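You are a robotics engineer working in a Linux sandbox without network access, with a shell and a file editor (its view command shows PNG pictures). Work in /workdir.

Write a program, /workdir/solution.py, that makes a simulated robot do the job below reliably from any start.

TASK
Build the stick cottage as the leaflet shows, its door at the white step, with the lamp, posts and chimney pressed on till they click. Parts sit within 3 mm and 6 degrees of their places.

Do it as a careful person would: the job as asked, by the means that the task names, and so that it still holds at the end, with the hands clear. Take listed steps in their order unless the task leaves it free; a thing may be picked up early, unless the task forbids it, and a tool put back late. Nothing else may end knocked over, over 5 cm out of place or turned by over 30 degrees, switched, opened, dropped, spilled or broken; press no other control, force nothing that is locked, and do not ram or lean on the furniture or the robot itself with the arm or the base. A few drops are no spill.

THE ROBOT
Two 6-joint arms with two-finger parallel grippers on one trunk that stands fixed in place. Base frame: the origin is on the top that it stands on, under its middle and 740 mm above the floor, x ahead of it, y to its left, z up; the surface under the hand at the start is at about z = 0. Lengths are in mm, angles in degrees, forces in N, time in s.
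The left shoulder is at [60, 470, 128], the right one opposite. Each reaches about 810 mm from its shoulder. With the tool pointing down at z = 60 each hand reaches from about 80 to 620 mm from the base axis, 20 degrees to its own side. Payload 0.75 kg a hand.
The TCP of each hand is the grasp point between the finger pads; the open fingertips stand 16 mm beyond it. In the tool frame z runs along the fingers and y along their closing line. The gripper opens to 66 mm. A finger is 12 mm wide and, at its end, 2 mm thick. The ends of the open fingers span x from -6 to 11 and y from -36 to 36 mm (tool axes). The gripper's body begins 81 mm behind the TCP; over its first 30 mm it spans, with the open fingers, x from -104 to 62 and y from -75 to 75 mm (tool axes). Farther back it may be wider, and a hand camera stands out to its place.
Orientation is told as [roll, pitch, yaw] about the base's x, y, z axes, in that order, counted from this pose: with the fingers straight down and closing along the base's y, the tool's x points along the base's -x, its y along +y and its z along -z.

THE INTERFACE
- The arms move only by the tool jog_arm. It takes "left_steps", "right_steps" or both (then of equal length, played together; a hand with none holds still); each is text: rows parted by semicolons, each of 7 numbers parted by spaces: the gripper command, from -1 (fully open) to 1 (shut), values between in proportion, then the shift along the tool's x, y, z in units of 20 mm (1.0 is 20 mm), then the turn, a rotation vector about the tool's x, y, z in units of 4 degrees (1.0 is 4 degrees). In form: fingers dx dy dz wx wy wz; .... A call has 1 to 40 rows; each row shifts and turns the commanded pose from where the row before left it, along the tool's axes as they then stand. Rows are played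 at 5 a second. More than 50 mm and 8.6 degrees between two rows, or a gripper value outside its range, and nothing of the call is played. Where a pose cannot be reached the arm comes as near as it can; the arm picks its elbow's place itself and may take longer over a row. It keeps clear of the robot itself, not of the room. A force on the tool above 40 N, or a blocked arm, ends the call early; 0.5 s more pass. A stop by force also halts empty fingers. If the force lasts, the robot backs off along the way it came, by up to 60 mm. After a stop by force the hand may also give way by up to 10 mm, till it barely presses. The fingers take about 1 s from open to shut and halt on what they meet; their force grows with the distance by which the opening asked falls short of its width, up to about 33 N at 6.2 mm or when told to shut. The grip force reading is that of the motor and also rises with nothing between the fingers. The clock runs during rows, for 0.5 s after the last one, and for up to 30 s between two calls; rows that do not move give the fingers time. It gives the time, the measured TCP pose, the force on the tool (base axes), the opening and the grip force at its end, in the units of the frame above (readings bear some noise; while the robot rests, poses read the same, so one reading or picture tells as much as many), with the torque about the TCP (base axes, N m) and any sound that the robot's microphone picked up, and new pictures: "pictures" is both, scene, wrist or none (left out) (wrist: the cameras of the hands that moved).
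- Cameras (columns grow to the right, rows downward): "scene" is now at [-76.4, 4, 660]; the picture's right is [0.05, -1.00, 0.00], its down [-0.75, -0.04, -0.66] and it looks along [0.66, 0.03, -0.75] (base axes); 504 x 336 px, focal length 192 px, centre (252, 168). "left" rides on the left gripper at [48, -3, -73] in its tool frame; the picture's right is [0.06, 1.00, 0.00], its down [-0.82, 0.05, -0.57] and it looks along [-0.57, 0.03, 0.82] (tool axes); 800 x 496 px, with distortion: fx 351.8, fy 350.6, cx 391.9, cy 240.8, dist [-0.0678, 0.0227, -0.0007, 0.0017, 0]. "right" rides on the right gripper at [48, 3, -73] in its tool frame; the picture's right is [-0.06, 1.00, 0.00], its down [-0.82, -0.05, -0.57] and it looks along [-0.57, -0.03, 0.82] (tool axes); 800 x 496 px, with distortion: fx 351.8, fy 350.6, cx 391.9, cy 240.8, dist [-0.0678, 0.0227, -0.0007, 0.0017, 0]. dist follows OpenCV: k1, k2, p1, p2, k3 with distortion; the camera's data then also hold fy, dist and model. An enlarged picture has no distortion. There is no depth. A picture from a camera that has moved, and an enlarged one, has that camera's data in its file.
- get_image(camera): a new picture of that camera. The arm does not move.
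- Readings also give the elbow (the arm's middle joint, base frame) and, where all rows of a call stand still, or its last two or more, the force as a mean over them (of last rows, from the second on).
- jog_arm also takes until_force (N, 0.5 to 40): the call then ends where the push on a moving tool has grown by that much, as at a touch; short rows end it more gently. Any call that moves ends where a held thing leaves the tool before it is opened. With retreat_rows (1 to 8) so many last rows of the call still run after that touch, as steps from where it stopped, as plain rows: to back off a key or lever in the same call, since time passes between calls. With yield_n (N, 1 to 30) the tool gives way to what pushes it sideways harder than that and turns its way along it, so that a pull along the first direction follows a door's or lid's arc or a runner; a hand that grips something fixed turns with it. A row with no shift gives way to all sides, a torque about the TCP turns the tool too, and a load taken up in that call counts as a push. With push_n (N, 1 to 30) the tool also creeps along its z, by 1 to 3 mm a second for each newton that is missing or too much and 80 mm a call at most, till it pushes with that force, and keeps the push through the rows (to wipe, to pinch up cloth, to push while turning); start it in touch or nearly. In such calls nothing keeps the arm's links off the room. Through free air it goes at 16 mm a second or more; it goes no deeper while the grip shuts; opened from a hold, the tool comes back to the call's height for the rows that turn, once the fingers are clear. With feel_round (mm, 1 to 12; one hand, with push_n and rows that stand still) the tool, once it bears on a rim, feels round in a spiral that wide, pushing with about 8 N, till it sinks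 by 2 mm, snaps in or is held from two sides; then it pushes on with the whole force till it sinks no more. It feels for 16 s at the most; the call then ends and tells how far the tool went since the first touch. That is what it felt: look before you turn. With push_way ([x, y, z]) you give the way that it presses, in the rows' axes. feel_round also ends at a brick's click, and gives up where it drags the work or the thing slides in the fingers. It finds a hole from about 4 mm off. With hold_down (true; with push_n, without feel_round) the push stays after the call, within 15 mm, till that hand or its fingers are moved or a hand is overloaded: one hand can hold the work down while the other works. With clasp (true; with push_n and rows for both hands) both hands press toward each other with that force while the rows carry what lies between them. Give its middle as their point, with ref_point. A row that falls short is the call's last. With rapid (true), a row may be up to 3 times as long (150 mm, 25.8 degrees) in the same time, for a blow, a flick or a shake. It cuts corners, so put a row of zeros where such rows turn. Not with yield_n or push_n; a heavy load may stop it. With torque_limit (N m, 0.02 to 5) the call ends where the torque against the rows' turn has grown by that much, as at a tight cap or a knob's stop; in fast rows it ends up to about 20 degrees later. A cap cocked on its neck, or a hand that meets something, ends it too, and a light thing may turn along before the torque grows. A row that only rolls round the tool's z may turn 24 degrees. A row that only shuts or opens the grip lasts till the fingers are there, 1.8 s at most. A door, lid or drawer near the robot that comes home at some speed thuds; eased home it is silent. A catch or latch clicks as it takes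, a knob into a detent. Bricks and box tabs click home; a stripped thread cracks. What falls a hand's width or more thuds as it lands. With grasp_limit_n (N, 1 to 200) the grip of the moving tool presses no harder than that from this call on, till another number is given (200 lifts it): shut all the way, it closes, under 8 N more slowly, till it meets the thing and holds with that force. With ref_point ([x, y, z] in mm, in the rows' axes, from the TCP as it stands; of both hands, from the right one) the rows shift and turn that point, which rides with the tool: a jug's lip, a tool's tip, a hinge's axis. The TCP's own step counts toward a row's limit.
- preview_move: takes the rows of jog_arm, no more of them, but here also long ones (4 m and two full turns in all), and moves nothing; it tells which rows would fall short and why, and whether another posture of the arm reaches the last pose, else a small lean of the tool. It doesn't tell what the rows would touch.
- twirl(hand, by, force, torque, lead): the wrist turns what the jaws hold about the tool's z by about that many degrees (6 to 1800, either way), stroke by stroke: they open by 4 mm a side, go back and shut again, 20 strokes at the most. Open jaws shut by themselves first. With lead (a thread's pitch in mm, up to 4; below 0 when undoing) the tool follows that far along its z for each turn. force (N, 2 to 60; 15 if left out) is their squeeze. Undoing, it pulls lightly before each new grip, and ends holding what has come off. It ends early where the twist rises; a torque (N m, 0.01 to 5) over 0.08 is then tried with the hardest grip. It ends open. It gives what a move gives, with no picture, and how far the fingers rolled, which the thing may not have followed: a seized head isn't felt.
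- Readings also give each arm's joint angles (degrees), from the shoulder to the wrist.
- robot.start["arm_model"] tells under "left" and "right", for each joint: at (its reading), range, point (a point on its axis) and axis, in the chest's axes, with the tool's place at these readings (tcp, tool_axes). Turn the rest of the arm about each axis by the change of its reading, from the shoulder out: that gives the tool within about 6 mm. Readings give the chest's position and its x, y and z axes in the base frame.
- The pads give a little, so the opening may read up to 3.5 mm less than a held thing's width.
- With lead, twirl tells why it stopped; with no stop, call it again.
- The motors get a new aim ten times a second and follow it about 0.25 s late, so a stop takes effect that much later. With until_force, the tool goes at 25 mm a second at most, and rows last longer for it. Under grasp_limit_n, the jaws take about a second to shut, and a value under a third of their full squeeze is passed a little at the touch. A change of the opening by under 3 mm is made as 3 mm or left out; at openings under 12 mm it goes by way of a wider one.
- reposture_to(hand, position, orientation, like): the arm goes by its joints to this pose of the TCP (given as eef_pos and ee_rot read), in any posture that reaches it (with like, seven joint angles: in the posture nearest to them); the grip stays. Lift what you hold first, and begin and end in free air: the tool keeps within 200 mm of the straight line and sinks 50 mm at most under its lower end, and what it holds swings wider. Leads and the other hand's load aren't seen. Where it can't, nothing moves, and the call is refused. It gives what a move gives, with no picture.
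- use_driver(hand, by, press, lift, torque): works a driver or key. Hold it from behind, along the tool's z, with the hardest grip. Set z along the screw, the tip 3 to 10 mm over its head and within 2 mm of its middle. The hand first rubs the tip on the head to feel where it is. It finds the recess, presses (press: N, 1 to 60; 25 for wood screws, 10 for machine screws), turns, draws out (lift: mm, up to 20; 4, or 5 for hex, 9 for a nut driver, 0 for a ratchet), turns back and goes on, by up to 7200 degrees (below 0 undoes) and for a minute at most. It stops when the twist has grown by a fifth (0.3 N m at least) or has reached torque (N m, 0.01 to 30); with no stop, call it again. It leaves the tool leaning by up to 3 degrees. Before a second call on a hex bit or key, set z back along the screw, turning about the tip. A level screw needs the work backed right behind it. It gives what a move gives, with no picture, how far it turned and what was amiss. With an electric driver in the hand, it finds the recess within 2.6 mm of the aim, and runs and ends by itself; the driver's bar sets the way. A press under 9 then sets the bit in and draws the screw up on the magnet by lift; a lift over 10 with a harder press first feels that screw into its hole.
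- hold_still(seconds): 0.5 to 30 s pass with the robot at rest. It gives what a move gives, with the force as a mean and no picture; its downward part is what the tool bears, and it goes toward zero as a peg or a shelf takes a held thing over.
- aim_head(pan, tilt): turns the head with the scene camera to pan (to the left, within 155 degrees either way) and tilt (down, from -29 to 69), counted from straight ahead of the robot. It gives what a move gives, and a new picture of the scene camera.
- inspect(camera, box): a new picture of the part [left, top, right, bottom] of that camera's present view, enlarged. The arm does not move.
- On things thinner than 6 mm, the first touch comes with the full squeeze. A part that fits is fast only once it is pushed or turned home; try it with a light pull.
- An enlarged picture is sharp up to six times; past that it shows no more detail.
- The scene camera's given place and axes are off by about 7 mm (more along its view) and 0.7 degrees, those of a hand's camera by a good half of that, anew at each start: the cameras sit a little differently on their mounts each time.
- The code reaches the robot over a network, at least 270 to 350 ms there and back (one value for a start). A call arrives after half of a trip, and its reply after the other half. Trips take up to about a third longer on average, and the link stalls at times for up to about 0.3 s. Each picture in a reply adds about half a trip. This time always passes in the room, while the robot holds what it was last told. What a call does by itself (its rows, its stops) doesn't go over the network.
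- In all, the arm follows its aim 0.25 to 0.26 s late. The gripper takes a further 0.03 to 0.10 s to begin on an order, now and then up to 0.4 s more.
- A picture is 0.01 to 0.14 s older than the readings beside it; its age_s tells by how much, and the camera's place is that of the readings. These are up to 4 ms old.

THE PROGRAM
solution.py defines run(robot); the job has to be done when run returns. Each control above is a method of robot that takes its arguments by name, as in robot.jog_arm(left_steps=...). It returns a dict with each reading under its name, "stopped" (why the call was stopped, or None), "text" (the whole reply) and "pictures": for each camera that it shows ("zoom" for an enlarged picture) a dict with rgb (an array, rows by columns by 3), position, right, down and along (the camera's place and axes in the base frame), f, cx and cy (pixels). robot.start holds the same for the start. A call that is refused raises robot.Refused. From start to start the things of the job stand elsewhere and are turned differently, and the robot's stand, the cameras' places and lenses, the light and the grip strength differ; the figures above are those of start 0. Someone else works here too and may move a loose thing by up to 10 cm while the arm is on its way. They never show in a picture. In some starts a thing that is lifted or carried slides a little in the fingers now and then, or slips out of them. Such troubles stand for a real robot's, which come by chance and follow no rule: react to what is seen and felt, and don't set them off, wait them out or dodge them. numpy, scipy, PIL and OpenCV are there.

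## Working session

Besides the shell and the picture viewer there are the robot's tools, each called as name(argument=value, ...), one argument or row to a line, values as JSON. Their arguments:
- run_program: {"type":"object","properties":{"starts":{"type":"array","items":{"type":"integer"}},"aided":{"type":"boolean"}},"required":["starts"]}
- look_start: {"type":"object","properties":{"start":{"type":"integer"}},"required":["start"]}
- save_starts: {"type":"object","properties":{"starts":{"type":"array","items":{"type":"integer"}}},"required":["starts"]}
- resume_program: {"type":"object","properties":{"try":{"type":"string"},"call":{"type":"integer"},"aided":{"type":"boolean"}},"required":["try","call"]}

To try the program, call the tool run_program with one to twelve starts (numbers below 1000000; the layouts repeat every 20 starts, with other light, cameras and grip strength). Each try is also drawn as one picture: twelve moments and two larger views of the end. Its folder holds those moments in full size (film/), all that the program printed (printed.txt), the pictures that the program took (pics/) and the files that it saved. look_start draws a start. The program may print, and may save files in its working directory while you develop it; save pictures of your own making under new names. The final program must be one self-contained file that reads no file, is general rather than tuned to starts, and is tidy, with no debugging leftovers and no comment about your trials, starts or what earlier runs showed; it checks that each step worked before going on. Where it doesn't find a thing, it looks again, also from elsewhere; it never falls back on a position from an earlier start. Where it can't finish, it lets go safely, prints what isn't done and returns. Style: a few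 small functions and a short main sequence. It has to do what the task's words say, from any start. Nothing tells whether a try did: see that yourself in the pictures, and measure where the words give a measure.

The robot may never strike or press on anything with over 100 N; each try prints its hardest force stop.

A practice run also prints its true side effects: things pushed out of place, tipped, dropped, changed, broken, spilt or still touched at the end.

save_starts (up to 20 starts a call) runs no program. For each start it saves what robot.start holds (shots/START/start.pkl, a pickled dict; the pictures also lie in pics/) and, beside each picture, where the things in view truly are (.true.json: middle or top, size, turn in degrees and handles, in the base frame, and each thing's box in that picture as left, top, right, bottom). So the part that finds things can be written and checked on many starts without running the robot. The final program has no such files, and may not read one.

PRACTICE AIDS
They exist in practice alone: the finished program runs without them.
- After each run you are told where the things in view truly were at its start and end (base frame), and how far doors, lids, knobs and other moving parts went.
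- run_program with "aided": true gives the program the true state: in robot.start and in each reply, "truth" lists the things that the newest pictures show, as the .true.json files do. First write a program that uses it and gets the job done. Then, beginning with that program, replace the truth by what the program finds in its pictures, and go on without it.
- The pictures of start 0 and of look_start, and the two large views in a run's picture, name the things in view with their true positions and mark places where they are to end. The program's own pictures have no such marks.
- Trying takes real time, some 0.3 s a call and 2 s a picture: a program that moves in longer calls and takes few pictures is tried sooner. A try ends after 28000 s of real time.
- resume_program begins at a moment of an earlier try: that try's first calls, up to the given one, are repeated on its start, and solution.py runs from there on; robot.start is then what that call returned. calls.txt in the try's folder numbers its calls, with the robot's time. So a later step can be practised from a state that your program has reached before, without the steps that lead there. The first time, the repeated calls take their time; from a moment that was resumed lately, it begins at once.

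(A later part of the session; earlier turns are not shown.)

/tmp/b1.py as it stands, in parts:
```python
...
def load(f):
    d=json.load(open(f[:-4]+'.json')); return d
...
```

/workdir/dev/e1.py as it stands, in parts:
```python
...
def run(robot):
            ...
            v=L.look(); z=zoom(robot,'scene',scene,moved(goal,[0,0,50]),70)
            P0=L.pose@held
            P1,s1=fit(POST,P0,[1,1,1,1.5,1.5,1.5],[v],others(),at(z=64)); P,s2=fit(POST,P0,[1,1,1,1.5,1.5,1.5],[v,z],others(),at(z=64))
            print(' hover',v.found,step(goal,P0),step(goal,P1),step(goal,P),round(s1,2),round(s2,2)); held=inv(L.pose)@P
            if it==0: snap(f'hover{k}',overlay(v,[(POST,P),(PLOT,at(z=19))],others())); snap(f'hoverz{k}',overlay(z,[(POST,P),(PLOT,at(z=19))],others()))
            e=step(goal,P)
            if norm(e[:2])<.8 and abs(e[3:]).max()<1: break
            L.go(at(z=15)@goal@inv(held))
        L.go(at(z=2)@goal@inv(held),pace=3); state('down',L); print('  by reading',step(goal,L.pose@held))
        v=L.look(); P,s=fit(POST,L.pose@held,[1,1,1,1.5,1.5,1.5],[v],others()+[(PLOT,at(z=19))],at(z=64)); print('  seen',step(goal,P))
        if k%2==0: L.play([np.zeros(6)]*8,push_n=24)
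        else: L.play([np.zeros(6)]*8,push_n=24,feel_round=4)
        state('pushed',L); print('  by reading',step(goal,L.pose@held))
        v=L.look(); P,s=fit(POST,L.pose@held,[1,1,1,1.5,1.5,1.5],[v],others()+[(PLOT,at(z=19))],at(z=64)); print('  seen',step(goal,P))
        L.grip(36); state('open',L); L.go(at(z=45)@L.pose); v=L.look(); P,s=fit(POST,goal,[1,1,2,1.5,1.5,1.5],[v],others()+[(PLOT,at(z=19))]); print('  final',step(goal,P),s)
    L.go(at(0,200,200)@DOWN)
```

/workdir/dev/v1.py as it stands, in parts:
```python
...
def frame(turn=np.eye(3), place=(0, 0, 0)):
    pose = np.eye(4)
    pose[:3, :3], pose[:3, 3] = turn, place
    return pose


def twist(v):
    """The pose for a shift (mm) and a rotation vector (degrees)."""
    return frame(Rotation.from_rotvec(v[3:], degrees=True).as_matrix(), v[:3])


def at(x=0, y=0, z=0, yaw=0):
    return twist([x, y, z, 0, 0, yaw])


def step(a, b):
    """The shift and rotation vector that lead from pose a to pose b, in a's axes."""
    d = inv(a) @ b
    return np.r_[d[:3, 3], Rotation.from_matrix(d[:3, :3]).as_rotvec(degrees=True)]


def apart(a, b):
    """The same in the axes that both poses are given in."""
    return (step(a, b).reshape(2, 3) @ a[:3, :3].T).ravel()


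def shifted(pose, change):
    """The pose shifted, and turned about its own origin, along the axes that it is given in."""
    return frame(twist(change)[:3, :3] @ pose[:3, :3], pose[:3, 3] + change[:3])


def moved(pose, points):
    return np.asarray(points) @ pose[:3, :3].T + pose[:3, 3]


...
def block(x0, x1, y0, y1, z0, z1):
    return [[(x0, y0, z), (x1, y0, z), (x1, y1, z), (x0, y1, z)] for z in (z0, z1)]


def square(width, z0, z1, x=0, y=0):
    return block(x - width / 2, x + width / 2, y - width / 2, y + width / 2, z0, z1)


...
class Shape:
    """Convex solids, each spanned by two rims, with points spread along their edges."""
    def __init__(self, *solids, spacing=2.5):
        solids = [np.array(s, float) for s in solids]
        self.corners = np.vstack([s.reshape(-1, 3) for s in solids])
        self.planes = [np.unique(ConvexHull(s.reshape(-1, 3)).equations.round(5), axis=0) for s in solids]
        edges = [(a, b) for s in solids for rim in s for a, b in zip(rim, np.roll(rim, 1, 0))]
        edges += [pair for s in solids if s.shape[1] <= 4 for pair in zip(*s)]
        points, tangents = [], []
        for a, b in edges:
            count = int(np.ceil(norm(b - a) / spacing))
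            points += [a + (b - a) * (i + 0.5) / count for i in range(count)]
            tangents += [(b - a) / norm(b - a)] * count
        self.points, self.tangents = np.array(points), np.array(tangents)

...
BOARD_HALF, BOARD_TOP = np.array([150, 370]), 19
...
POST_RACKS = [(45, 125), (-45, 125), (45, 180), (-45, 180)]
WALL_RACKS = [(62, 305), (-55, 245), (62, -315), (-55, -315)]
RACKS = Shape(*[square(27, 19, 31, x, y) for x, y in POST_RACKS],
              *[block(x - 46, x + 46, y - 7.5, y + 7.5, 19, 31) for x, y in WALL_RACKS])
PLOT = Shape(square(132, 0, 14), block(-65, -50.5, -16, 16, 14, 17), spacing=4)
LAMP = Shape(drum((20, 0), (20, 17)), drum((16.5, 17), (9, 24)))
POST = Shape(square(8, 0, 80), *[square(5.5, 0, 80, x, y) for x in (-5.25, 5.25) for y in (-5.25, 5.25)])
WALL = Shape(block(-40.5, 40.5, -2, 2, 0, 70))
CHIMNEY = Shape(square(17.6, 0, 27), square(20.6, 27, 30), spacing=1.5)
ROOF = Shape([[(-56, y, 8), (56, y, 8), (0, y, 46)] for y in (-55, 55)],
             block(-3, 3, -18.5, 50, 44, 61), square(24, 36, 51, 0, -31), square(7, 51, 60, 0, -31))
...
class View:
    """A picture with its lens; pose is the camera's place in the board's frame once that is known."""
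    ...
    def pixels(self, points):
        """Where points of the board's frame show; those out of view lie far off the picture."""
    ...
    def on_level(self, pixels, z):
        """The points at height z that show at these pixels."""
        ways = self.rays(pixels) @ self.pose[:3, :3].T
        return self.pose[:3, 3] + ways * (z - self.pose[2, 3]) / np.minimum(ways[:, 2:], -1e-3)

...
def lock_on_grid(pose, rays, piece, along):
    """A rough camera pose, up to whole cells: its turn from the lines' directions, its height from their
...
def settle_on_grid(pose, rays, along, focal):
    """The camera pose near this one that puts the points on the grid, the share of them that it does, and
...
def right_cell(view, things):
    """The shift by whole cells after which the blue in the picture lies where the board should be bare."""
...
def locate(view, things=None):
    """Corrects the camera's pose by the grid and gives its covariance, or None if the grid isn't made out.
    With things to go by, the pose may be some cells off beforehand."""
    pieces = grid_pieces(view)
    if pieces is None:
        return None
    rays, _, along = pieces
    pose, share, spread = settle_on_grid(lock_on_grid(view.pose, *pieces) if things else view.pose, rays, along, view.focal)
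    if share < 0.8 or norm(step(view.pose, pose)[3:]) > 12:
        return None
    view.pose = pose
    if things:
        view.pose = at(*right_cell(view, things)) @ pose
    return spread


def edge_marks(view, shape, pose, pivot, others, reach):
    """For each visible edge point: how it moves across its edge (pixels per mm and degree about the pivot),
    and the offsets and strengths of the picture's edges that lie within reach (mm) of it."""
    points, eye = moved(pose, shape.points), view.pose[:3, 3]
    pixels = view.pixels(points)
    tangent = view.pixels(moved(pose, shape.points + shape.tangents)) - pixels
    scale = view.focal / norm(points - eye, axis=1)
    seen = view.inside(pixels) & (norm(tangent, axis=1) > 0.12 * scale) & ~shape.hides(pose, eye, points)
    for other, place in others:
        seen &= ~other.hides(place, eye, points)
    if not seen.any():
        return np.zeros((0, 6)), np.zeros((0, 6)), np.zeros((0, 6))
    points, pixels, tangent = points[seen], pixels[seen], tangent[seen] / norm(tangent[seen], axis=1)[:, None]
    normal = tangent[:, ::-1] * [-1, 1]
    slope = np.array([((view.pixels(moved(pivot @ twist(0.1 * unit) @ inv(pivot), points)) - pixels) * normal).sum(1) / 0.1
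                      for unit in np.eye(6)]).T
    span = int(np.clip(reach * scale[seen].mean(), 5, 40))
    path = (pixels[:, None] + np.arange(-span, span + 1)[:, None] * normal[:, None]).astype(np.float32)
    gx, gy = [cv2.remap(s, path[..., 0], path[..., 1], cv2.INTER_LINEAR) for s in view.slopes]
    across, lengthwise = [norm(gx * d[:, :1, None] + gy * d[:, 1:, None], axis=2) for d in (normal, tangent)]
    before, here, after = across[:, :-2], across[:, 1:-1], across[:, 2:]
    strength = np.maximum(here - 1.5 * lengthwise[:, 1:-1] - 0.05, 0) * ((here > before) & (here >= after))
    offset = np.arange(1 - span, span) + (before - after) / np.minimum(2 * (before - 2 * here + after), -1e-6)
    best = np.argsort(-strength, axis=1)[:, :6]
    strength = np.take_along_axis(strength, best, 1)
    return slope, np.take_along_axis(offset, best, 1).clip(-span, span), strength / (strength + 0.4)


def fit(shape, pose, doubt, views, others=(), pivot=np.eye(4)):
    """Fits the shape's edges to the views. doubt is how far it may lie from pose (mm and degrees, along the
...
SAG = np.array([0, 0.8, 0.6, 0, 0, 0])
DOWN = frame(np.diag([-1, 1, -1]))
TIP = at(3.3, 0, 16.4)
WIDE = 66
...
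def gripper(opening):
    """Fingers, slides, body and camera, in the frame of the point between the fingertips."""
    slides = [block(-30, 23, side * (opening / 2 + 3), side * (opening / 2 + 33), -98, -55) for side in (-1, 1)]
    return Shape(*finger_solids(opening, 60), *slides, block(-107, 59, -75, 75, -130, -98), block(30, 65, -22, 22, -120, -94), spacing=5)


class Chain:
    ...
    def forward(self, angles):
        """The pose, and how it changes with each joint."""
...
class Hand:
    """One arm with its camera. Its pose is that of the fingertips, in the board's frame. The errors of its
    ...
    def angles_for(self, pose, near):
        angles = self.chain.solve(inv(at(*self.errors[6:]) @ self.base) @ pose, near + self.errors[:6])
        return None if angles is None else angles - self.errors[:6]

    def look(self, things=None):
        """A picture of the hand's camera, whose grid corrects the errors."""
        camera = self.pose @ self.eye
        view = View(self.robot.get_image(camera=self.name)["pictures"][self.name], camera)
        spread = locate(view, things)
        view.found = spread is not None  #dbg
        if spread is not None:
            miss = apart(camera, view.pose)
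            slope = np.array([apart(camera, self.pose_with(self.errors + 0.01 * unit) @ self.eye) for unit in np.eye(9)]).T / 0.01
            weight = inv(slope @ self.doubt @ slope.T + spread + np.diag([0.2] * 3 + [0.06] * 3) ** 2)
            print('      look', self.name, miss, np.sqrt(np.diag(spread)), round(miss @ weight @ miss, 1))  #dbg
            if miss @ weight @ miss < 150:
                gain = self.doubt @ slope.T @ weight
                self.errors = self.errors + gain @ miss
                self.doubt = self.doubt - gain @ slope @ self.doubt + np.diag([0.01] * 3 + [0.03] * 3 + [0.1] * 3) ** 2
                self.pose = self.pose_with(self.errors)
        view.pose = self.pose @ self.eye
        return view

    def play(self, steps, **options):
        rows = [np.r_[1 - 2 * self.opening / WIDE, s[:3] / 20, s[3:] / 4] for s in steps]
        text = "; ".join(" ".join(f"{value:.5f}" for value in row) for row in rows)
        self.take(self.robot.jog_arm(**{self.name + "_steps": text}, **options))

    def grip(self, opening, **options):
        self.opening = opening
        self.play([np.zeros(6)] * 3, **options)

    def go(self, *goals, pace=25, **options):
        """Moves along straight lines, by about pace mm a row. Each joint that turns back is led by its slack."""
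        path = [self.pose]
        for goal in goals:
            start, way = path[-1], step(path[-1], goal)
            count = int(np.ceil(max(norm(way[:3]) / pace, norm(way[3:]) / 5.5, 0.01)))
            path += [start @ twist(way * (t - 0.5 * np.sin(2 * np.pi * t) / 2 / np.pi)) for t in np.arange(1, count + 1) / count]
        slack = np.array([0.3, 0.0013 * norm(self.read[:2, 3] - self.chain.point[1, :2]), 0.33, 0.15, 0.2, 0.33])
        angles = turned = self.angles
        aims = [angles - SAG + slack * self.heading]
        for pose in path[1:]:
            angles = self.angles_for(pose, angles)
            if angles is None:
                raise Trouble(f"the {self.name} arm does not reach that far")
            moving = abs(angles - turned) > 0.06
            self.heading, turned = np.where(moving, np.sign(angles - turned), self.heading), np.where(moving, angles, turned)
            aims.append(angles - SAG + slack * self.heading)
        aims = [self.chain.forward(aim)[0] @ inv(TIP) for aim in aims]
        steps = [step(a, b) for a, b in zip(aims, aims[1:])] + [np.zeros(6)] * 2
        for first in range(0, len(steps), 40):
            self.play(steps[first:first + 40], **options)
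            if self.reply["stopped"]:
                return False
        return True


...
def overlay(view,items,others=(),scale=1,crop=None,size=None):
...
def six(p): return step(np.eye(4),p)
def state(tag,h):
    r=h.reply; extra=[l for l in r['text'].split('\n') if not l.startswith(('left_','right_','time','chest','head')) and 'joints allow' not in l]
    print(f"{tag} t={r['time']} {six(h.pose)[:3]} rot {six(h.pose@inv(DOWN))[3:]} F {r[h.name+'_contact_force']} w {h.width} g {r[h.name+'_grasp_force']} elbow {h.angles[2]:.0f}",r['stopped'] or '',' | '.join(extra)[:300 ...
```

View /tmp/a.png

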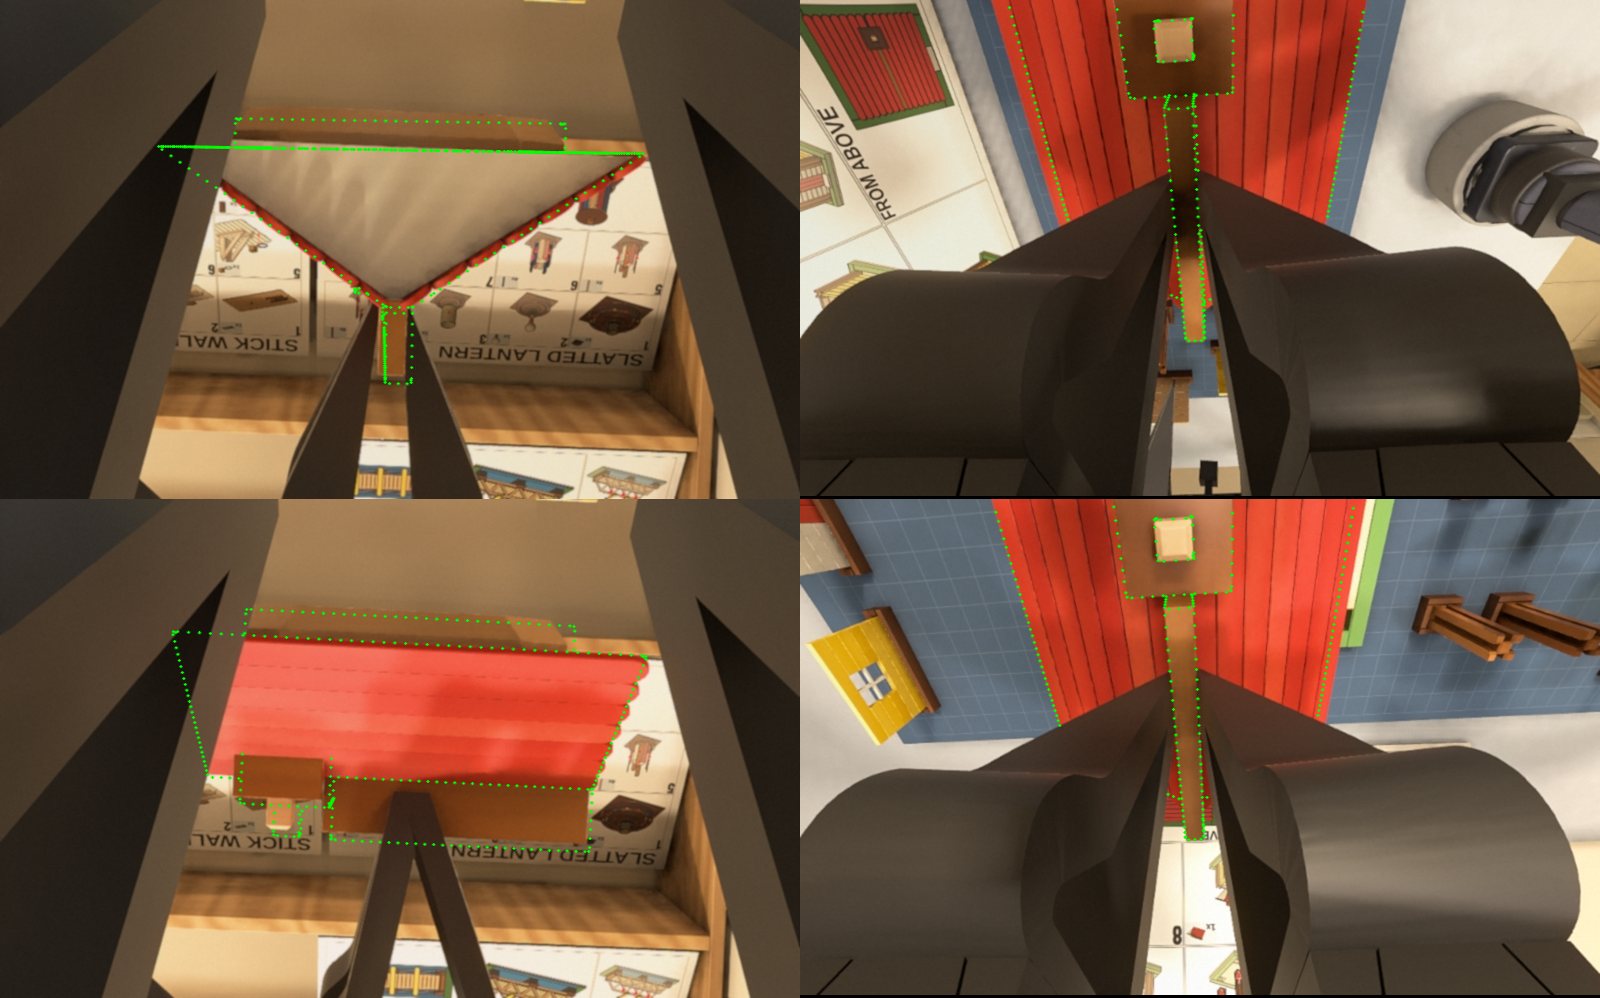

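```bash
cd /workdir; cp -r dev dev_bak_0930; ./py - <<'E'
import re
p='dev/p2_shapes.py'; s=open(p).read()
s=s.replace('''        solids = [np.array(s, float) for s in solids]
''','''        self.solids = solids = [np.array(s, float) for s in solids]
''')
s=s.replace('''POST = Shape(square(8, 0, 80), *[square(5.5, 0, 80, x, y) for x in (-5.25, 5.25) for y in (-5.25, 5.25)])''',
'''POST = Shape(square(16, 1, 10), square(8, 10, 80), *[square(5.5, 10, 80, x, y) for x in (-5.25, 5.25) for y in (-5.25, 5.25)])''')
s=s[:s.index('ROOF = ')]+'''ROOF = Shape([[(-56, y, 7), (56, y, 7), (0, y, 45.5)] for y in (-54.5, 54.5)],
             block(-3, 3, -18.5, 54, 43, 61), square(24, 36, 51, 0, -31), square(7, 51, 60, 0, -31))
'''
open(p,'w').write(s)

p='dev/p3_vision.py'; s=open(p).read()
old=s[s.index('    rays, _, along = pieces\n'):s.index('def edge_marks')]
new='''    rays, _, along = pieces
    for rough in (view.pose, lock_on_grid(view.pose, *pieces))[bool(things):]:
        pose, share, spread = settle_on_grid(rough, rays, along, view.focal)
        if share > 0.8 and norm(step(view.pose, pose)[3:]) < 12:
            view.pose = pose
            view.pose = at(*right_cell(view, things)) @ pose if things else pose
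            return spread
    return None


def enlarge(robot, camera, view, centre, radius):
    """An enlarged picture of the surroundings of a point, from the camera that took this view."""
    half = radius * view.focal / norm(centre - view.pose[:3, 3])
    size = np.array(view.rgb.shape[1::-1])
    half = np.minimum(half * size / size[1], size / 2)
    middle = np.clip(view.pixels([centre])[0], half, size - half)
    box = [int(edge) for edge in (*(middle - half), *(middle + half))]
    return View(robot.inspect(camera=camera, box=box)["pictures"]["zoom"], view.pose)


'''
s=s.replace(old,new); open(p,'w').write(s)

p='dev/p4_hand.py'; s=open(p).read()
old=s[s.index('    def go(self'):]
new='''    def drive(self, aims, **options):
        """Plays the changes between these aims of the joints. False if it was stopped."""
        poses = [self.chain.forward(aim - SAG)[0] @ inv(TIP) for aim in aims]
        steps = [step(a, b) for a, b in zip(poses, poses[1:])] + [np.zeros(6)] * 2
        for first in range(0, len(steps), 40):
            self.play(steps[first:first + 40], **options)
            if self.reply["stopped"]:
                return False
        return True

    def follow(self, path, **options):
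        """Moves through these joint angles. Each joint that turns back is led by its slack."""
        slack = np.array([0.3, 0.0013 * norm(self.read[:2, 3] - self.chain.point[1, :2]), 0.33, 0.15, 0.2, 0.33])
        turned, aims = self.angles, [self.angles + slack * self.heading]
        for angles in path:
            moving = abs(angles - turned) > 0.06
            self.heading, turned = np.where(moving, np.sign(angles - turned), self.heading), np.where(moving, angles, turned)
            aims.append(angles + slack * self.heading)
        return self.drive(aims, **options)

    def path(self, poses):
        path = [self.angles]
        for pose in poses:
            path.append(self.angles_for(pose, path[-1]))
            if path[-1] is None:
                raise Trouble(f"the {self.name} arm does not reach that far")
        return path[1:]

    def go(self, *goals, pace=25, **options):
        """Moves along straight lines, by about pace mm a row."""
        poses = [self.pose]
        for goal in goals:
            start, way = poses[-1], step(poses[-1], goal)
            count = int(np.ceil(max(norm(way[:3]) / pace, norm(way[3:]) / min(pace, 5.5), 0.01)))
            poses += [start @ twist(way * (t - np.sin(2 * np.pi * t) / 4 / np.pi)) for t in np.arange(1, count + 1) / count]
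        return self.follow(self.path(poses[1:]), **options)

    def come_in(self, goal, way):
        """Backs off and eases in to the goal along way, every joint from the side that it will go on from.
        Friction then leaves the same error each time, which a second call takes out."""
        end, back = self.path([goal, at(*-12 * way) @ goal])
        back, aside = back - end, np.where(back - end > -0.1, 0.7, -0.7)
        out = [self.angles + back / 2, end + back + aside / 2, end + back + aside, end + back + aside]
        self.follow(out + [end + back * t ** 1.6 + aside * max(1.25 * t - 0.25, 0) ** 1.6 for t in np.linspace(0.9, 0, 10)])

    def press(self, start, end):
        """Changes the downward push from start to end (N) by bending the joints' springs."""
        bend = np.degrees(-np.degrees(self.chain.forward(self.angles)[1][2]) / 1000 / STIFFNESS)
        return self.drive([self.angles + bend * force for force in np.linspace(start, end, 2 + int(abs(end - start) / 3))])


class Trouble(Exception):
    pass
'''
s=s.replace(old,new).replace("DOWN = frame","STIFFNESS = np.array([80, 265, 227, 45, 60, 14])\nDOWN = frame")
s=s.replace("""            print('      look', self.name, miss, np.sqrt(np.diag(spread)), round(miss @ weight @ miss, 1))  #dbg
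""","""            view.miss = miss, round(miss @ weight @ miss)  #dbg
            if miss @ weight @ miss > 40: print('      look', self.name, miss, np.sqrt(np.diag(spread)), round(miss @ weight @ miss, 1))  #dbg
""").replace("        view.found = spread is not None  #dbg\n","        view.miss = None  #dbg\n        if spread is None: print('      no grid', self.name)  #dbg\n")
s=s.replace("""        view.pose = self.pose @ self.eye
        return view""","""        view.pose, self.view = self.pose @ self.eye, view
        return view""")
open(p,'w').write(s)
E
cat > dev/p5_site.py <<'E'


# ---------------------------------------------------------------- the kit and the site

class Kind:
    """How a kind of part is held and put in: the point and the width that the fingers take, how far their tips
    reach past it, the turn after which it looks the same, how deep it goes into its seat and if it clicks."""

    def __init__(self, shape, point, width, reach, same, depth, clicks=False, across=0):
        self.shape, self.width, self.depth, self.clicks = shape, width, depth, clicks
        self.turns, self.point, self.reach = range(0, 360, same), point, reach
        self.yaws = range(across, 360, min(same, 180))

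    def grasp(self, yaw, lean):
        return at(*self.point, yaw) @ twist([0, 0, 0, 0, -lean, 0]) @ DOWN @ at(z=self.reach)


class Part:
    """pose is where it is; place is where it goes, seen from the plot."""

    def __init__(self, name, kind, hand, start, place):
        self.name, self.kind, self.shape, self.hand = name, kind, kind.shape, hand
        self.pose, self.place = at(*start, BOARD_TOP), place


def kit():
    """The parts in the leaflet's order."""
    lamp = Kind(LAMP, (0, 0, 12.5), 40, 5, same=30, depth=5, clicks=True)
    post = Kind(POST, (0, 0, 64), 16, 8, same=90, depth=10, clicks=True)
    wall = Kind(WALL, (0, 0, 58), 4, 8, same=180, depth=70)
    door = Kind(WALL, (0, 0, 58), 4, 8, same=360, depth=70)
    roof = Kind(ROOF, (0, 5, 54), 6, 5, same=360, depth=7, across=90)
    chimney = Kind(CHIMNEY, (0, 0, 18), 18, 8, same=90, depth=10, clicks=True)
    corners = {"back right": (45, -45), "front right": (-45, -45), "back left": (45, 45), "front left": (-45, 45)}
    return [Part("lamp", lamp, "right", (-90, -150), at(0, 0, 14)),
            *[Part(name + " post", post, "left", rack, at(*corners[name], 4)) for name, rack in zip(corners, POST_RACKS)],
            Part("plain wall", wall, "left", WALL_RACKS[0], at(45, 0, 14, -90)),
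            Part("left window wall", wall, "left", WALL_RACKS[1], at(0, 45, 14)),
            Part("right window wall", wall, "right", WALL_RACKS[2], at(0, -45, 14, 180)),
            Part("door wall", door, "right", WALL_RACKS[3], at(-45, 0, 14, 90)),
            Part("roof", roof, "right", (45, -195), at(0, 0, 78)),
            Part("chimney", chimney, "right", (-90, -235), at(0, -31, 129))]


def find_board(scene):
    """The board's place in the base frame, roughly: the green plot lies at its middle."""
    red, green, blue = cv2.split(scene.rgb)
    spots = scene.on_level(np.argwhere((green > 1.05 * red) & (green > 1.25 * blue) & (green > 50))[:, ::-1], 33)
    spots = spots[norm(spots - np.median(spots, 0), axis=1) < 130]
    return at(*np.percentile(spots, (3, 97), 0).mean(0)[:2])


class Site:
    """What stands where on the board, and the cameras and hands around it."""

    def __init__(self, robot):
        self.robot, self.loose = robot, kit()
        self.house, self.plot = PLOT, at(z=BOARD_TOP)
        self.scene = View(robot.start["pictures"]["scene"])
        board = find_board(self.scene)
        self.scene.pose = inv(board) @ self.scene.read
        self.hands = {name: Hand(robot, name, inv(board)) for name in ("left", "right")}
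        for hand in self.hands.values():
            hand.look(self.things())
        for hand in self.hands.values():
            self.stand_by(hand)
        closer = enlarge(robot, "scene", self.scene, self.plot[:3, 3], 150)
        ok = locate(closer, self.things()) is not None  #dbg
        print('scene', ok, step(self.scene.pose, closer.pose))  #dbg
        self.scene.pose = closer.pose

    def things(self, but=None):
        return [(RACKS, at()), (self.house, self.plot)] + [(part.shape, part.pose) for part in self.loose if part is not but]

    def grippers(self, but=None):
        return [(gripper(round(hand.width)), hand.pose) for hand in self.hands.values() if hand is not but]

    def gap(self, points, hand, part=None):
        """How far the points are from the board, the other hand and all things but this part."""
        return min(points[:, 2].min() - BOARD_TOP, *[shape.gap(pose, points) for shape, pose in self.things(part) + self.grippers(hand)])

    def travel(self, hand, goal, part=None):
        """Goes to the goal at the lowest height that is clear of everything, with this part in the hand."""
        points = gripper(round(hand.width)).points
        if part:
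            points = np.vstack([points, moved(part.held, part.shape.points)])
        for z in np.arange(max(hand.pose[2, 3], goal[2, 3]), 260, 8):
            start, end = at(z=z - hand.pose[2, 3]) @ hand.pose, at(z=z - goal[2, 3]) @ goal
            way = step(start, end)
            if all(self.gap(moved(start @ twist(way * t), points), hand, part) > 10 for t in np.linspace(0, 1, 30)):
                break
        hand.go(start, end, goal)

    def stand_by(self, hand):
        """Parks a hand on its own side, from where its camera watches the plot."""
        side = 1 if hand.name == "left" else -1
        post = at(0, 280 * side, 150, -90 * side) @ twist([0, 0, 0, 0, -20, 0]) @ DOWN
        if norm(step(hand.pose, post)) > 20:
            if hand.opening < WIDE:
                hand.grip(WIDE)
            self.travel(hand, post)
            hand.look(self.things())

    def views(self, hand, centre):
        """Pictures of a point from the working hand, the other hand and the head."""
        other, = [each for each in self.hands.values() if each is not hand]
        return [hand.look(), enlarge(self.robot, other.name, other.view, centre, 95),
                enlarge(self.robot, "scene", self.scene, centre, 95)]

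    def track(self, views, others=()):
        """Follows the plot, which slides at a touch."""
        before = self.plot  #dbg
        self.plot, share = fit(self.house, self.plot, [2, 2, 0.01, 0.01, 0.01, 1.5], views, [*self.grippers(), *others])
        print('     plot', six(self.plot)[[0, 1, 5]], round(share, 2), *[step(self.plot, fit(self.house, self.plot, [1, 1, 0.01, 0.01, 0.01, 1], [v], [*self.grippers(), *others])[0])[[0, 1, 5]] for v in views if VERBOSE])  #dbg
        return share

    def add(self, part):
        self.loose.remove(part)
        self.house = Shape(*self.house.solids, *[moved(part.place, solid) for solid in part.shape.solids])
E
cat > dev/p6_job.py <<'E'


# ---------------------------------------------------------------- the job

def plan(site, hand, part):
    """The most upright grasp with which the arm reaches the part and its place, and the place as it is then turned."""
    kind = part.kind
    for lean in range(0, 55, 5):
        found = []
        for grasp in (kind.grasp(yaw, lean) for yaw in kind.yaws):
            start = part.pose @ grasp
            if hand.elbow_at(at(z=45) @ start) < 35 or site.gap(moved(start, gripper(min(WIDE, kind.width + 20)).points), hand, part) < 4:
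                continue
            for place in (part.place @ at(yaw=turn) for turn in kind.turns):
                end = site.plot @ place @ grasp
                elbow = hand.elbow_at(at(z=kind.depth + 16) @ end)
                if elbow >= 35 and site.gap(moved(end, gripper(kind.width + 12).points), hand, part) > 1:
                    found.append((norm(step(start, end)[3:]) / 90 + end[0, 0] + start[0, 0] / 2 - elbow / 30, grasp, place))
        if found:
            print('=====', part.name, 'lean', lean, 't', hand.reply['time'])  #dbg
            return min(found, key=lambda each: each[0])[1:]
    raise Trouble("the arm reaches it with no grasp")


def take(site, hand, part):
    """Picks the part up and notes how it sits in the fingers."""
    kind = part.kind
    grasp, part.place = plan(site, hand, part)
    hand.grip(min(WIDE, kind.width + 20))
    above = at(z=part.shape.corners[:, 2].max() - grasp[2, 3] + 12)
    site.travel(hand, at(z=6) @ above @ part.pose @ grasp)
    for doubt in (2, 1):
        view = hand.look()
        pose, share = fit(part.shape, part.pose, [doubt, doubt, 0.01, 0.3, 0.3, doubt], [view], site.things(part) + site.grippers())
        print('  seen', step(part.pose, pose), round(share, 2), 'hand', step(pose @ grasp, hand.pose))  #dbg
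        part.pose = pose
        if doubt == 2:
            hand.come_in(above @ pose @ grasp, np.array([0, 0, -1]))
            hand.go(pose @ grasp, pace=8)
    hand.grip(0)
    view = hand.look()
    part.pose, share = fit(part.shape, part.pose, [1.5, 1.5, 0.3, 1, 1, 1.5], [view], site.things(part) + site.grippers())
    part.held = inv(hand.pose) @ part.pose
    print('  held', step(inv(grasp), part.held), round(share, 2), 'w', hand.width)  #dbg
    hand.go(at(z=22) @ hand.pose, pace=8)


def measure(site, hand, part):
    """Looks where the plot is and how the part sits in the fingers."""
    views = site.views(hand, moved(hand.pose @ part.held, [0, 0, 10]))
    site.track(views, [(part.shape, hand.pose @ part.held)])
    others, pads = site.things(part) + site.grippers(), inv(part.held) @ at(z=-8)
    part.pose, share = fit(part.shape, hand.pose @ part.held, [2, 0.5, 2, 1, 3, 1.5], views, others, pads)
    print('     held change', step(hand.pose @ part.held, part.pose), round(share, 2), *[step(part.pose, fit(part.shape, part.pose, [1, 1, 1, .01, .01, .01], [v], others)[0])[:3] for v in views if VERBOSE])  #dbg
    keep(part.name, views, [(part.shape, part.pose), (site.house, site.plot)], others)  #dbg
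    part.held = inv(hand.pose) @ part.pose


def way_in(part):
    """The poses, seen from its place, through which a part goes in. A wall goes in corner by corner."""
    depth = part.kind.depth
    if part.shape is not WALL:
        return [at(z=depth + 4), at(z=0)]
    side = 1 if part.held[0, 0] > 0 else -1
    tilted = [twist([side * x, 0, depth + z, 0, side * 5, 0]) @ at(-side * 40.5) for x, z in ((39, 4), (41.2, -8))]
    return [*tilted, at(z=depth - 18)]


def line_up(site, hand, part):
    """Brings the part just over its seat, till the cameras find it there."""
    first, second = way_in(part)[:2]
    way = apart(site.plot @ part.place @ first, site.plot @ part.place @ second)[:3]
    change = apart(hand.pose @ part.held, site.plot @ part.place @ first)
    for attempt in range(8):
        hand.come_in(shifted(hand.pose @ part.held, change) @ inv(part.held), way / norm(way))
        if attempt:
            change = apart(hand.pose @ part.held, site.plot @ part.place @ first)
            print('   by reading', change)  #dbg
        if attempt == 0 or norm(change[:2]) < 0.7:
            measure(site, hand, part)
            change = apart(part.pose, site.plot @ part.place @ first)
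            print('   by sight  ', change)  #dbg
        if abs(change[3:]).max() < 0.9:
            change[3:] = 0
            if norm(change[:2]) < 0.7 and abs(change[2]) < 2.5:
                return True
    return False


def put(site, hand, part):
    kind = part.kind
    site.travel(hand, at(z=8) @ site.plot @ part.place @ way_in(part)[0] @ inv(part.held), part)
    line_up(site, hand, part)
    goal = site.plot @ part.place
    lean = frame(inv(goal @ way_in(part)[0])[:3, :3] @ part.pose[:3, :3])
    hand.go(*[goal @ pose @ lean @ inv(part.held) for pose in way_in(part)[1:]], pace=2.5)
    print('  in', step(goal, hand.pose @ part.held), hand.reply[hand.name + '_contact_force'], hand.reply['stopped'])  #dbg
    if part.shape is WALL:
        measure(site, hand, part)
        goal = site.plot @ part.place
        print('  in by sight', step(goal, part.pose))  #dbg
        hand.go(goal @ inv(part.held), pace=6)
        print('  down', step(goal, hand.pose @ part.held), hand.reply[hand.name + '_contact_force'], hand.reply['stopped'])  #dbg
    force = 0
    for more in (6, 20, 26, 31) if kind.clicks else (4,):
        hand.press(force, more)
        force = more
        print('  press', force, step(goal, hand.pose @ part.held), hand.reply[hand.name + '_contact_force'], hand.reply['stopped'], 'SNAP' * ('snap' in hand.reply['text']))  #dbg
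        if "snap" in hand.reply["text"]:
            break
    hand.press(force, 0)
    hand.grip(min(WIDE, kind.width + 12))
    hand.go(at(z=part.shape.corners[:, 2].max() + 15 - inv(part.held)[2, 3]) @ hand.pose, pace=8)
    views = site.views(hand, moved(goal, [0, 0, 30]))
    site.track(views, [(part.shape, goal)])
    part.pose, share = fit(part.shape, site.plot @ part.place, [1.5, 1.5, 2, 1.5, 1.5, 2], views, site.things(part) + site.grippers())
    print('  FINAL', part.name, step(site.plot @ part.place, part.pose), round(share, 2))  #dbg
    keep(part.name + ' final', views, [(part.shape, part.pose), (site.house, site.plot)], site.things(part) + site.grippers())  #dbg
    site.add(part)


def run(robot):
    site = Site(robot)
    for part in list(site.loose):
        hand = site.hands[part.hand]
        for other in site.hands.values():
            if other is not hand:
                site.stand_by(other)
        take(site, hand, part)
        put(site, hand, part)
    for hand in site.hands.values():
        site.stand_by(hand)
E
./py - <<'E'
p='dev/p4_hand.py'; s=open(p).read()
s=s.replace('''    def look(self, things=None):''','''    def elbow_at(self, pose):
        """How far the elbow is bent with the hand at this pose; below zero if the arm doesn't reach it."""
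        x, y = (inv(self.base) @ pose)[:2, 3] - self.chain.point[1, :2]
        waist, yaw = np.degrees([-np.arctan2(y, x), np.arctan2(-pose[1, 0], -pose[0, 0])])
        angles = self.angles_for(pose, np.array([waist, 20, 70, 0, 90, (waist + yaw + 180) % 360 - 180]))
        return -1 if angles is None or abs(angles[5]) > 150 else angles[2]

    def look(self, things=None):''')
open(p,'w').write(s)
E
cat >> dev/hooks.py <<'E'
VERBOSE = True
COUNT = [0]
def keep(name, views, items, others=()):
    COUNT[0] += 1
    I = [overlay(v, items, others) for v in views]
    I = [cv2.resize(i, (int(i.shape[1] * 496 / i.shape[0]), 496)) for i in I]
    cv2.imwrite(f'k{COUNT[0]:03d}_{name.replace(" ", "_")}.jpg', np.hstack(I)[..., ::-1], [1, 88])
E
cat > mk <<'E'
#!/bin/bash
cd /workdir/dev; cat p1_geometry.py p2_shapes.py p3_vision.py p4_hand.py hooks.py p5_site.py p6_job.py > v1.py; cat v1.py "$@" > ../solution.py
E
./mk; cat > /tmp/t1.py <<'E'
from v1 import *
import pickle,json,glob
class R: pass
for s in range(20):
    r=R(); r.start=pickle.load(open(f'shots/{s}/start.pkl','rb'))
    d=json.load(open(glob.glob(f'shots/{s}/pics/*scene*.true.json')[0])); b=[t for t in d['things'] if 'board' in t['name']][0]; B=at(*b['centre'][:2],0,b['yaw']+90)
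    S=Site.__new__(Site); S.loose=kit(); S.house,S.plot=PLOT,at(z=19); S.hands={n:Hand(r,n,inv(B)) for n in('left','right')}
    E=[]
    for n,side in(('left',1),('right',-1)):
        h=S.hands[n]; h.pose=at(0, 280 * side, 150, -90 * side) @ twist([0, 0, 0, 0, -20, 0]) @ DOWN; E.append(round(h.elbow_at(h.pose)))
    out=[]
    import io,contextlib
    for p in list(S.loose):
        f=io.StringIO()
        try:
            with contextlib.redirect_stdout(f): g,p.place=plan(S,S.hands[p.hand],p)
            e=S.plot@p.place@g; st=p.pose@g
            out.append(f"{f.getvalue().split('lean')[1].split()[0]}/{np.degrees(np.arctan2(-st[1,0],-st[0,0])):.0f}>{np.degrees(np.arctan2(-e[1,0],-e[0,0])):.0f}")
        except Trouble as t: out.append('XXX')
        S.add(p)
    print(s,b['centre'][:2],E,' '.join(out))
E
time ./py /tmp/t1.py
```

```text
0 [367.0, -6.0] [109, -1] 0/-0>-0 25/-90>-90 10/-90>-90 0/-0>-0 0/-0>-0 20/-0>-90 0/-0>-0 0/-0>-0 XXX XXX XXX
1 [315.0, 52.0] [121, -1] 5/30>30 0/-0>-0 0/-0>-0 0/-0>-0 0/-0>-0 0/-0>90 0/-0>-0 5/-0>-0 XXX XXX XXX
2 [317.0, 17.0] [120, -1] 0/-0>-0 10/-90>-90 0/-0>-0 0/-0>-0 0/-0>-0 5/-0>-90 0/-0>-0 0/-0>-0 XXX XXX 0/-90>-90
3 [364.0, -70.0] [103, -1] 0/-0>-0 40/-90>-90 25/-90>-90 20/-90>-90 0/-0>-0 35/-0>-90 25/-0>-0 0/-0>-0 XXX 0/-90>-90 0/-90>-90
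4 [364.0, 80.0] [113, -1] 20/30>30 0/-0>-0 0/-0>-0 0/-0>-0 0/-0>-0 0/-0>90 0/-0>-0 30/-0>-0 XXX XXX XXX
5 [264.0, -20.0] [124, -1] 0/-0>-0 10/-90>-90 0/-0>-0 0/-0>-0 0/-0>-0 10/-0>-90 0/-0>-0 0/-0>-0 XXX XXX XXX
6 [364.0, -20.0] [108, -1] 0/-0>-0 30/-90>-90 15/-90>-90 5/-0>-0 0/-0>-0 25/-0>-90 5/-0>-0 0/-0>-0 XXX XXX 0/-90>-90
7 [264.0, 30.0] [128, -1] 0/-0>-0 0/-0>-0 0/-0>-0 0/-0>-0 0/-0>-0 0/-0>-90 0/-0>-0 0/-0>-0 XXX XXX XXX
8 [264.0, -20.0] [124, -1] 0/-0>-0 10/-90>-90 0/-0>-0 0/-0>-0 0/-0>-0 10/-0>-90 0/-0>-0 0/-0>-0 XXX XXX XXX
9 [314.0, 80.0] [122, -1] 10/60>60 0/-0>-0 0/-0>-0 0/-0>-0 0/-0>-0 0/-0>90 0/-0>-0 20/-0>-0 XXX XXX XXX
10 [314.0, -20.0] [117, -1] 0/-0>-0 20/-90>-90 5/-90>-90 0/-0>-0 0/-0>-0 15/-0>-90 0/-0>-0 0/-0>-0 XXX XXX 0/-90>-90
11 [364.0, 30.0] [111, -1] 5/30>30 15/-90>-90 0/-0>-0 0/-0>-0 0/-0>-0 15/-0>-90 0/-0>-0 10/-0>-0 XXX XXX XXX
12 [367.0, 65.0] [113, -1] 15/30>30 5/-90>-90 0/-0>-0 0/-0>-0 0/-0>-0 0/-0>90 0/-0>-0 25/-0>-0 XXX XXX XXX
13 [364.0, 80.0] [113, -1] 20/30>30 0/-0>-0 0/-0>-0 0/-0>-0 0/-0>-0 0/-0>90 0/-0>-0 30/-0>-0 XXX XXX XXX
14 [314.0, 30.0] [120, -1] 0/-0>-0 5/-90>-90 0/-0>-0 0/-0>-0 0/-0>-0 0/-0>90 0/-0>-0 0/-0>-0 XXX XXX XXX
15 [214.0, -20.0] [130, -1] 0/-0>-0 5/-90>-90 0/-0>-0 0/-0>-0 0/-0>-0 0/-0>-90 0/-0>-0 0/-0>-0 XXX XXX XXX
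16 [314.0, 30.0] [120, -1] 0/-0>-0 5/-90>-90 0/-0>-0 0/-0>-0 0/-0>-0 0/-0>90 0/-0>-0 0/-0>-0 XXX XXX XXX
17 [314.0, 30.0] [120, -1] 0/-0>-0 5/-90>-90 0/-0>-0 0/-0>-0 0/-0>-0 0/-0>90 0/-0>-0 0/-0>-0 XXX XXX XXX
18 [364.0, -20.0] [108, -1] 0/-0>-0 30/-90>-90 15/-90>-90 5/-0>-0 0/-0>-0 25/-0>-90 5/-0>-0 0/-0>-0 XXX XXX 0/-90>-90
19 [216.0, 39.0] [136, -1] 0/-0>-0 0/-0>-0 0/-0>-0 0/-0>-0 0/-0>-0 0/-0>-90 0/-0>-0 0/-0>-0 XXX XXX XXX
real	1m7.755s
user	1m7.408s
sys	0m0.496s
```

```bash
cd /workdir; ./py - <<'E'
p='dev/p4_hand.py'; s=open(p).read()
s=s.replace("waist, yaw = np.degrees([-np.arctan2(y, x), np.arctan2(-pose[1, 0], -pose[0, 0])])","waist, yaw = np.degrees([np.arctan2(y, x), np.arctan2(-pose[1, 0], -pose[0, 0])]) * self.chain.axis[0, 2]")
s=s.replace("(waist + yaw + 180) % 360 - 180","(waist - yaw + 180) % 360 - 180")
open(p,'w').write(s)
E
./mk; time ./py /tmp/t1.py; ./py -c "
import pickle; s=pickle.load(open('shots/0/start.pkl','rb')); print(s['arm_model']['right']['range'],s['arm_model']['right']['axis'])"
```

```text
0 [367.0, -6.0] [109, 108] 0/-0>-0 25/-90>-90 10/-90>-90 0/-0>-0 0/-0>-0 20/-0>-90 0/-0>-0 0/-0>-0 5/-0>90 10/90>90 5/90>90
1 [315.0, 52.0] [121, 113] 5/30>30 0/-0>-0 0/-0>-0 0/-0>-0 0/-0>-0 0/-0>90 0/-0>-0 5/-0>-0 10/-0>90 20/90>90 10/90>90
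2 [317.0, 17.0] [120, 115] 0/-0>-0 10/-90>-90 0/-0>-0 0/-0>-0 0/-0>-0 5/-0>-90 0/-0>-0 0/-0>-0 0/-0>90 10/90>90 0/-90>-90
3 [364.0, -70.0] [103, 113] 0/-0>-0 40/-90>-90 25/-90>-90 20/-90>-90 0/-0>-0 35/-0>-90 25/-0>-0 0/-0>-0 0/-0>90 0/-90>-90 0/-90>-90
4 [364.0, 80.0] [113, 101] 20/30>30 0/-0>-0 0/-0>-0 0/-0>-0 0/-0>-0 0/-0>90 0/-0>-0 30/-0>-0 25/-0>90 30/90>90 25/90>90
5 [264.0, -20.0] [124, 127] 0/-0>-0 10/-90>-90 0/-0>-0 0/-0>-0 0/-0>-0 10/-0>-90 0/-0>-0 0/-0>-0 0/-0>90 0/90>90 0/90>90
6 [364.0, -20.0] [108, 111] 0/-0>-0 30/-90>-90 15/-90>-90 5/-0>-0 0/-0>-0 25/-0>-90 5/-0>-0 0/-0>-0 0/-0>90 10/90>90 0/-90>-90
7 [264.0, 30.0] [128, 123] 0/-0>-0 0/-0>-0 0/-0>-0 0/-0>-0 0/-0>-0 0/-0>-90 0/-0>-0 0/-0>-0 0/-0>90 5/90>90 0/90>90
8 [264.0, -20.0] [124, 127] 0/-0>-0 10/-90>-90 0/-0>-0 0/-0>-0 0/-0>-0 10/-0>-90 0/-0>-0 0/-0>-0 0/-0>90 0/90>90 0/90>90
9 [314.0, 80.0] [122, 110] 10/60>60 0/-0>-0 0/-0>-0 0/-0>-0 0/-0>-0 0/-0>90 0/-0>-0 20/-0>-0 20/-0>90 25/90>90 20/90>90
10 [314.0, -20.0] [117, 120] 0/-0>-0 20/-90>-90 5/-90>-90 0/-0>-0 0/-0>-0 15/-0>-90 0/-0>-0 0/-0>-0 0/-0>90 0/90>90 0/-90>-90
11 [364.0, 30.0] [111, 107] 5/30>30 15/-90>-90 0/-0>-0 0/-0>-0 0/-0>-0 15/-0>-90 0/-0>-0 10/-0>-0 10/-0>90 20/90>90 15/90>90
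12 [367.0, 65.0] [113, 101] 15/30>30 5/-90>-90 0/-0>-0 0/-0>-0 0/-0>-0 0/-0>90 0/-0>-0 25/-0>-0 20/-0>90 30/90>90 25/90>90
13 [364.0, 80.0] [113, 101] 20/30>30 0/-0>-0 0/-0>-0 0/-0>-0 0/-0>-0 0/-0>90 0/-0>-0 30/-0>-0 25/-0>90 30/90>90 25/90>90
14 [314.0, 30.0] [120, 116] 0/-0>-0 5/-90>-90 0/-0>-0 0/-0>-0 0/-0>-0 0/-0>90 0/-0>-0 0/-0>-0 5/-0>90 15/90>90 5/90>90
15 [214.0, -20.0] [130, 134] 0/-0>-0 5/-90>-90 0/-0>-0 0/-0>-0 0/-0>-0 0/-0>-90 0/-0>-0 0/-0>-0 0/-0>90 0/90>90 0/90>90
16 [314.0, 30.0] [120, 116] 0/-0>-0 5/-90>-90 0/-0>-0 0/-0>-0 0/-0>-0 0/-0>90 0/-0>-0 0/-0>-0 5/-0>90 15/90>90 5/90>90
17 [314.0, 30.0] [120, 116] 0/-0>-0 5/-90>-90 0/-0>-0 0/-0>-0 0/-0>-0 0/-0>90 0/-0>-0 0/-0>-0 5/-0>90 15/90>90 5/90>90
18 [364.0, -20.0] [108, 111] 0/-0>-0 30/-90>-90 15/-90>-90 5/-0>-0 0/-0>-0 25/-0>-90 5/-0>-0 0/-0>-0 0/-0>90 10/90>90 0/-90>-90
19 [216.0, 39.0] [136, 127] 0/-0>-0 0/-0>-0 0/-0>-0 0/-0>-0 0/-0>-0 0/-0>-90 0/-0>-0 0/-0>-0 0/-0>90 5/90>90 0/90>90
[[-175.0, 175.0], [-104.0, 70.0], [0.0, 0.0], [2.0, 178.0], [-175.0, 175.0], [-105.0, 126.0], [-175.0, 175.0]] [[0.0, 0.0, 1.0], [-0.6255, 0.7802, 0.0], [0.0, 0.0, 0.0], [-0.6255, 0.7802, 0.0], [0.7763, 0.6224, 0.1001], [-0.6256, 0.7802, 0.0007], [-0.0165, -0.0123, -0.9998]]
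real	1m8.185s
user	1m7.644s
sys	0m0.704s
```

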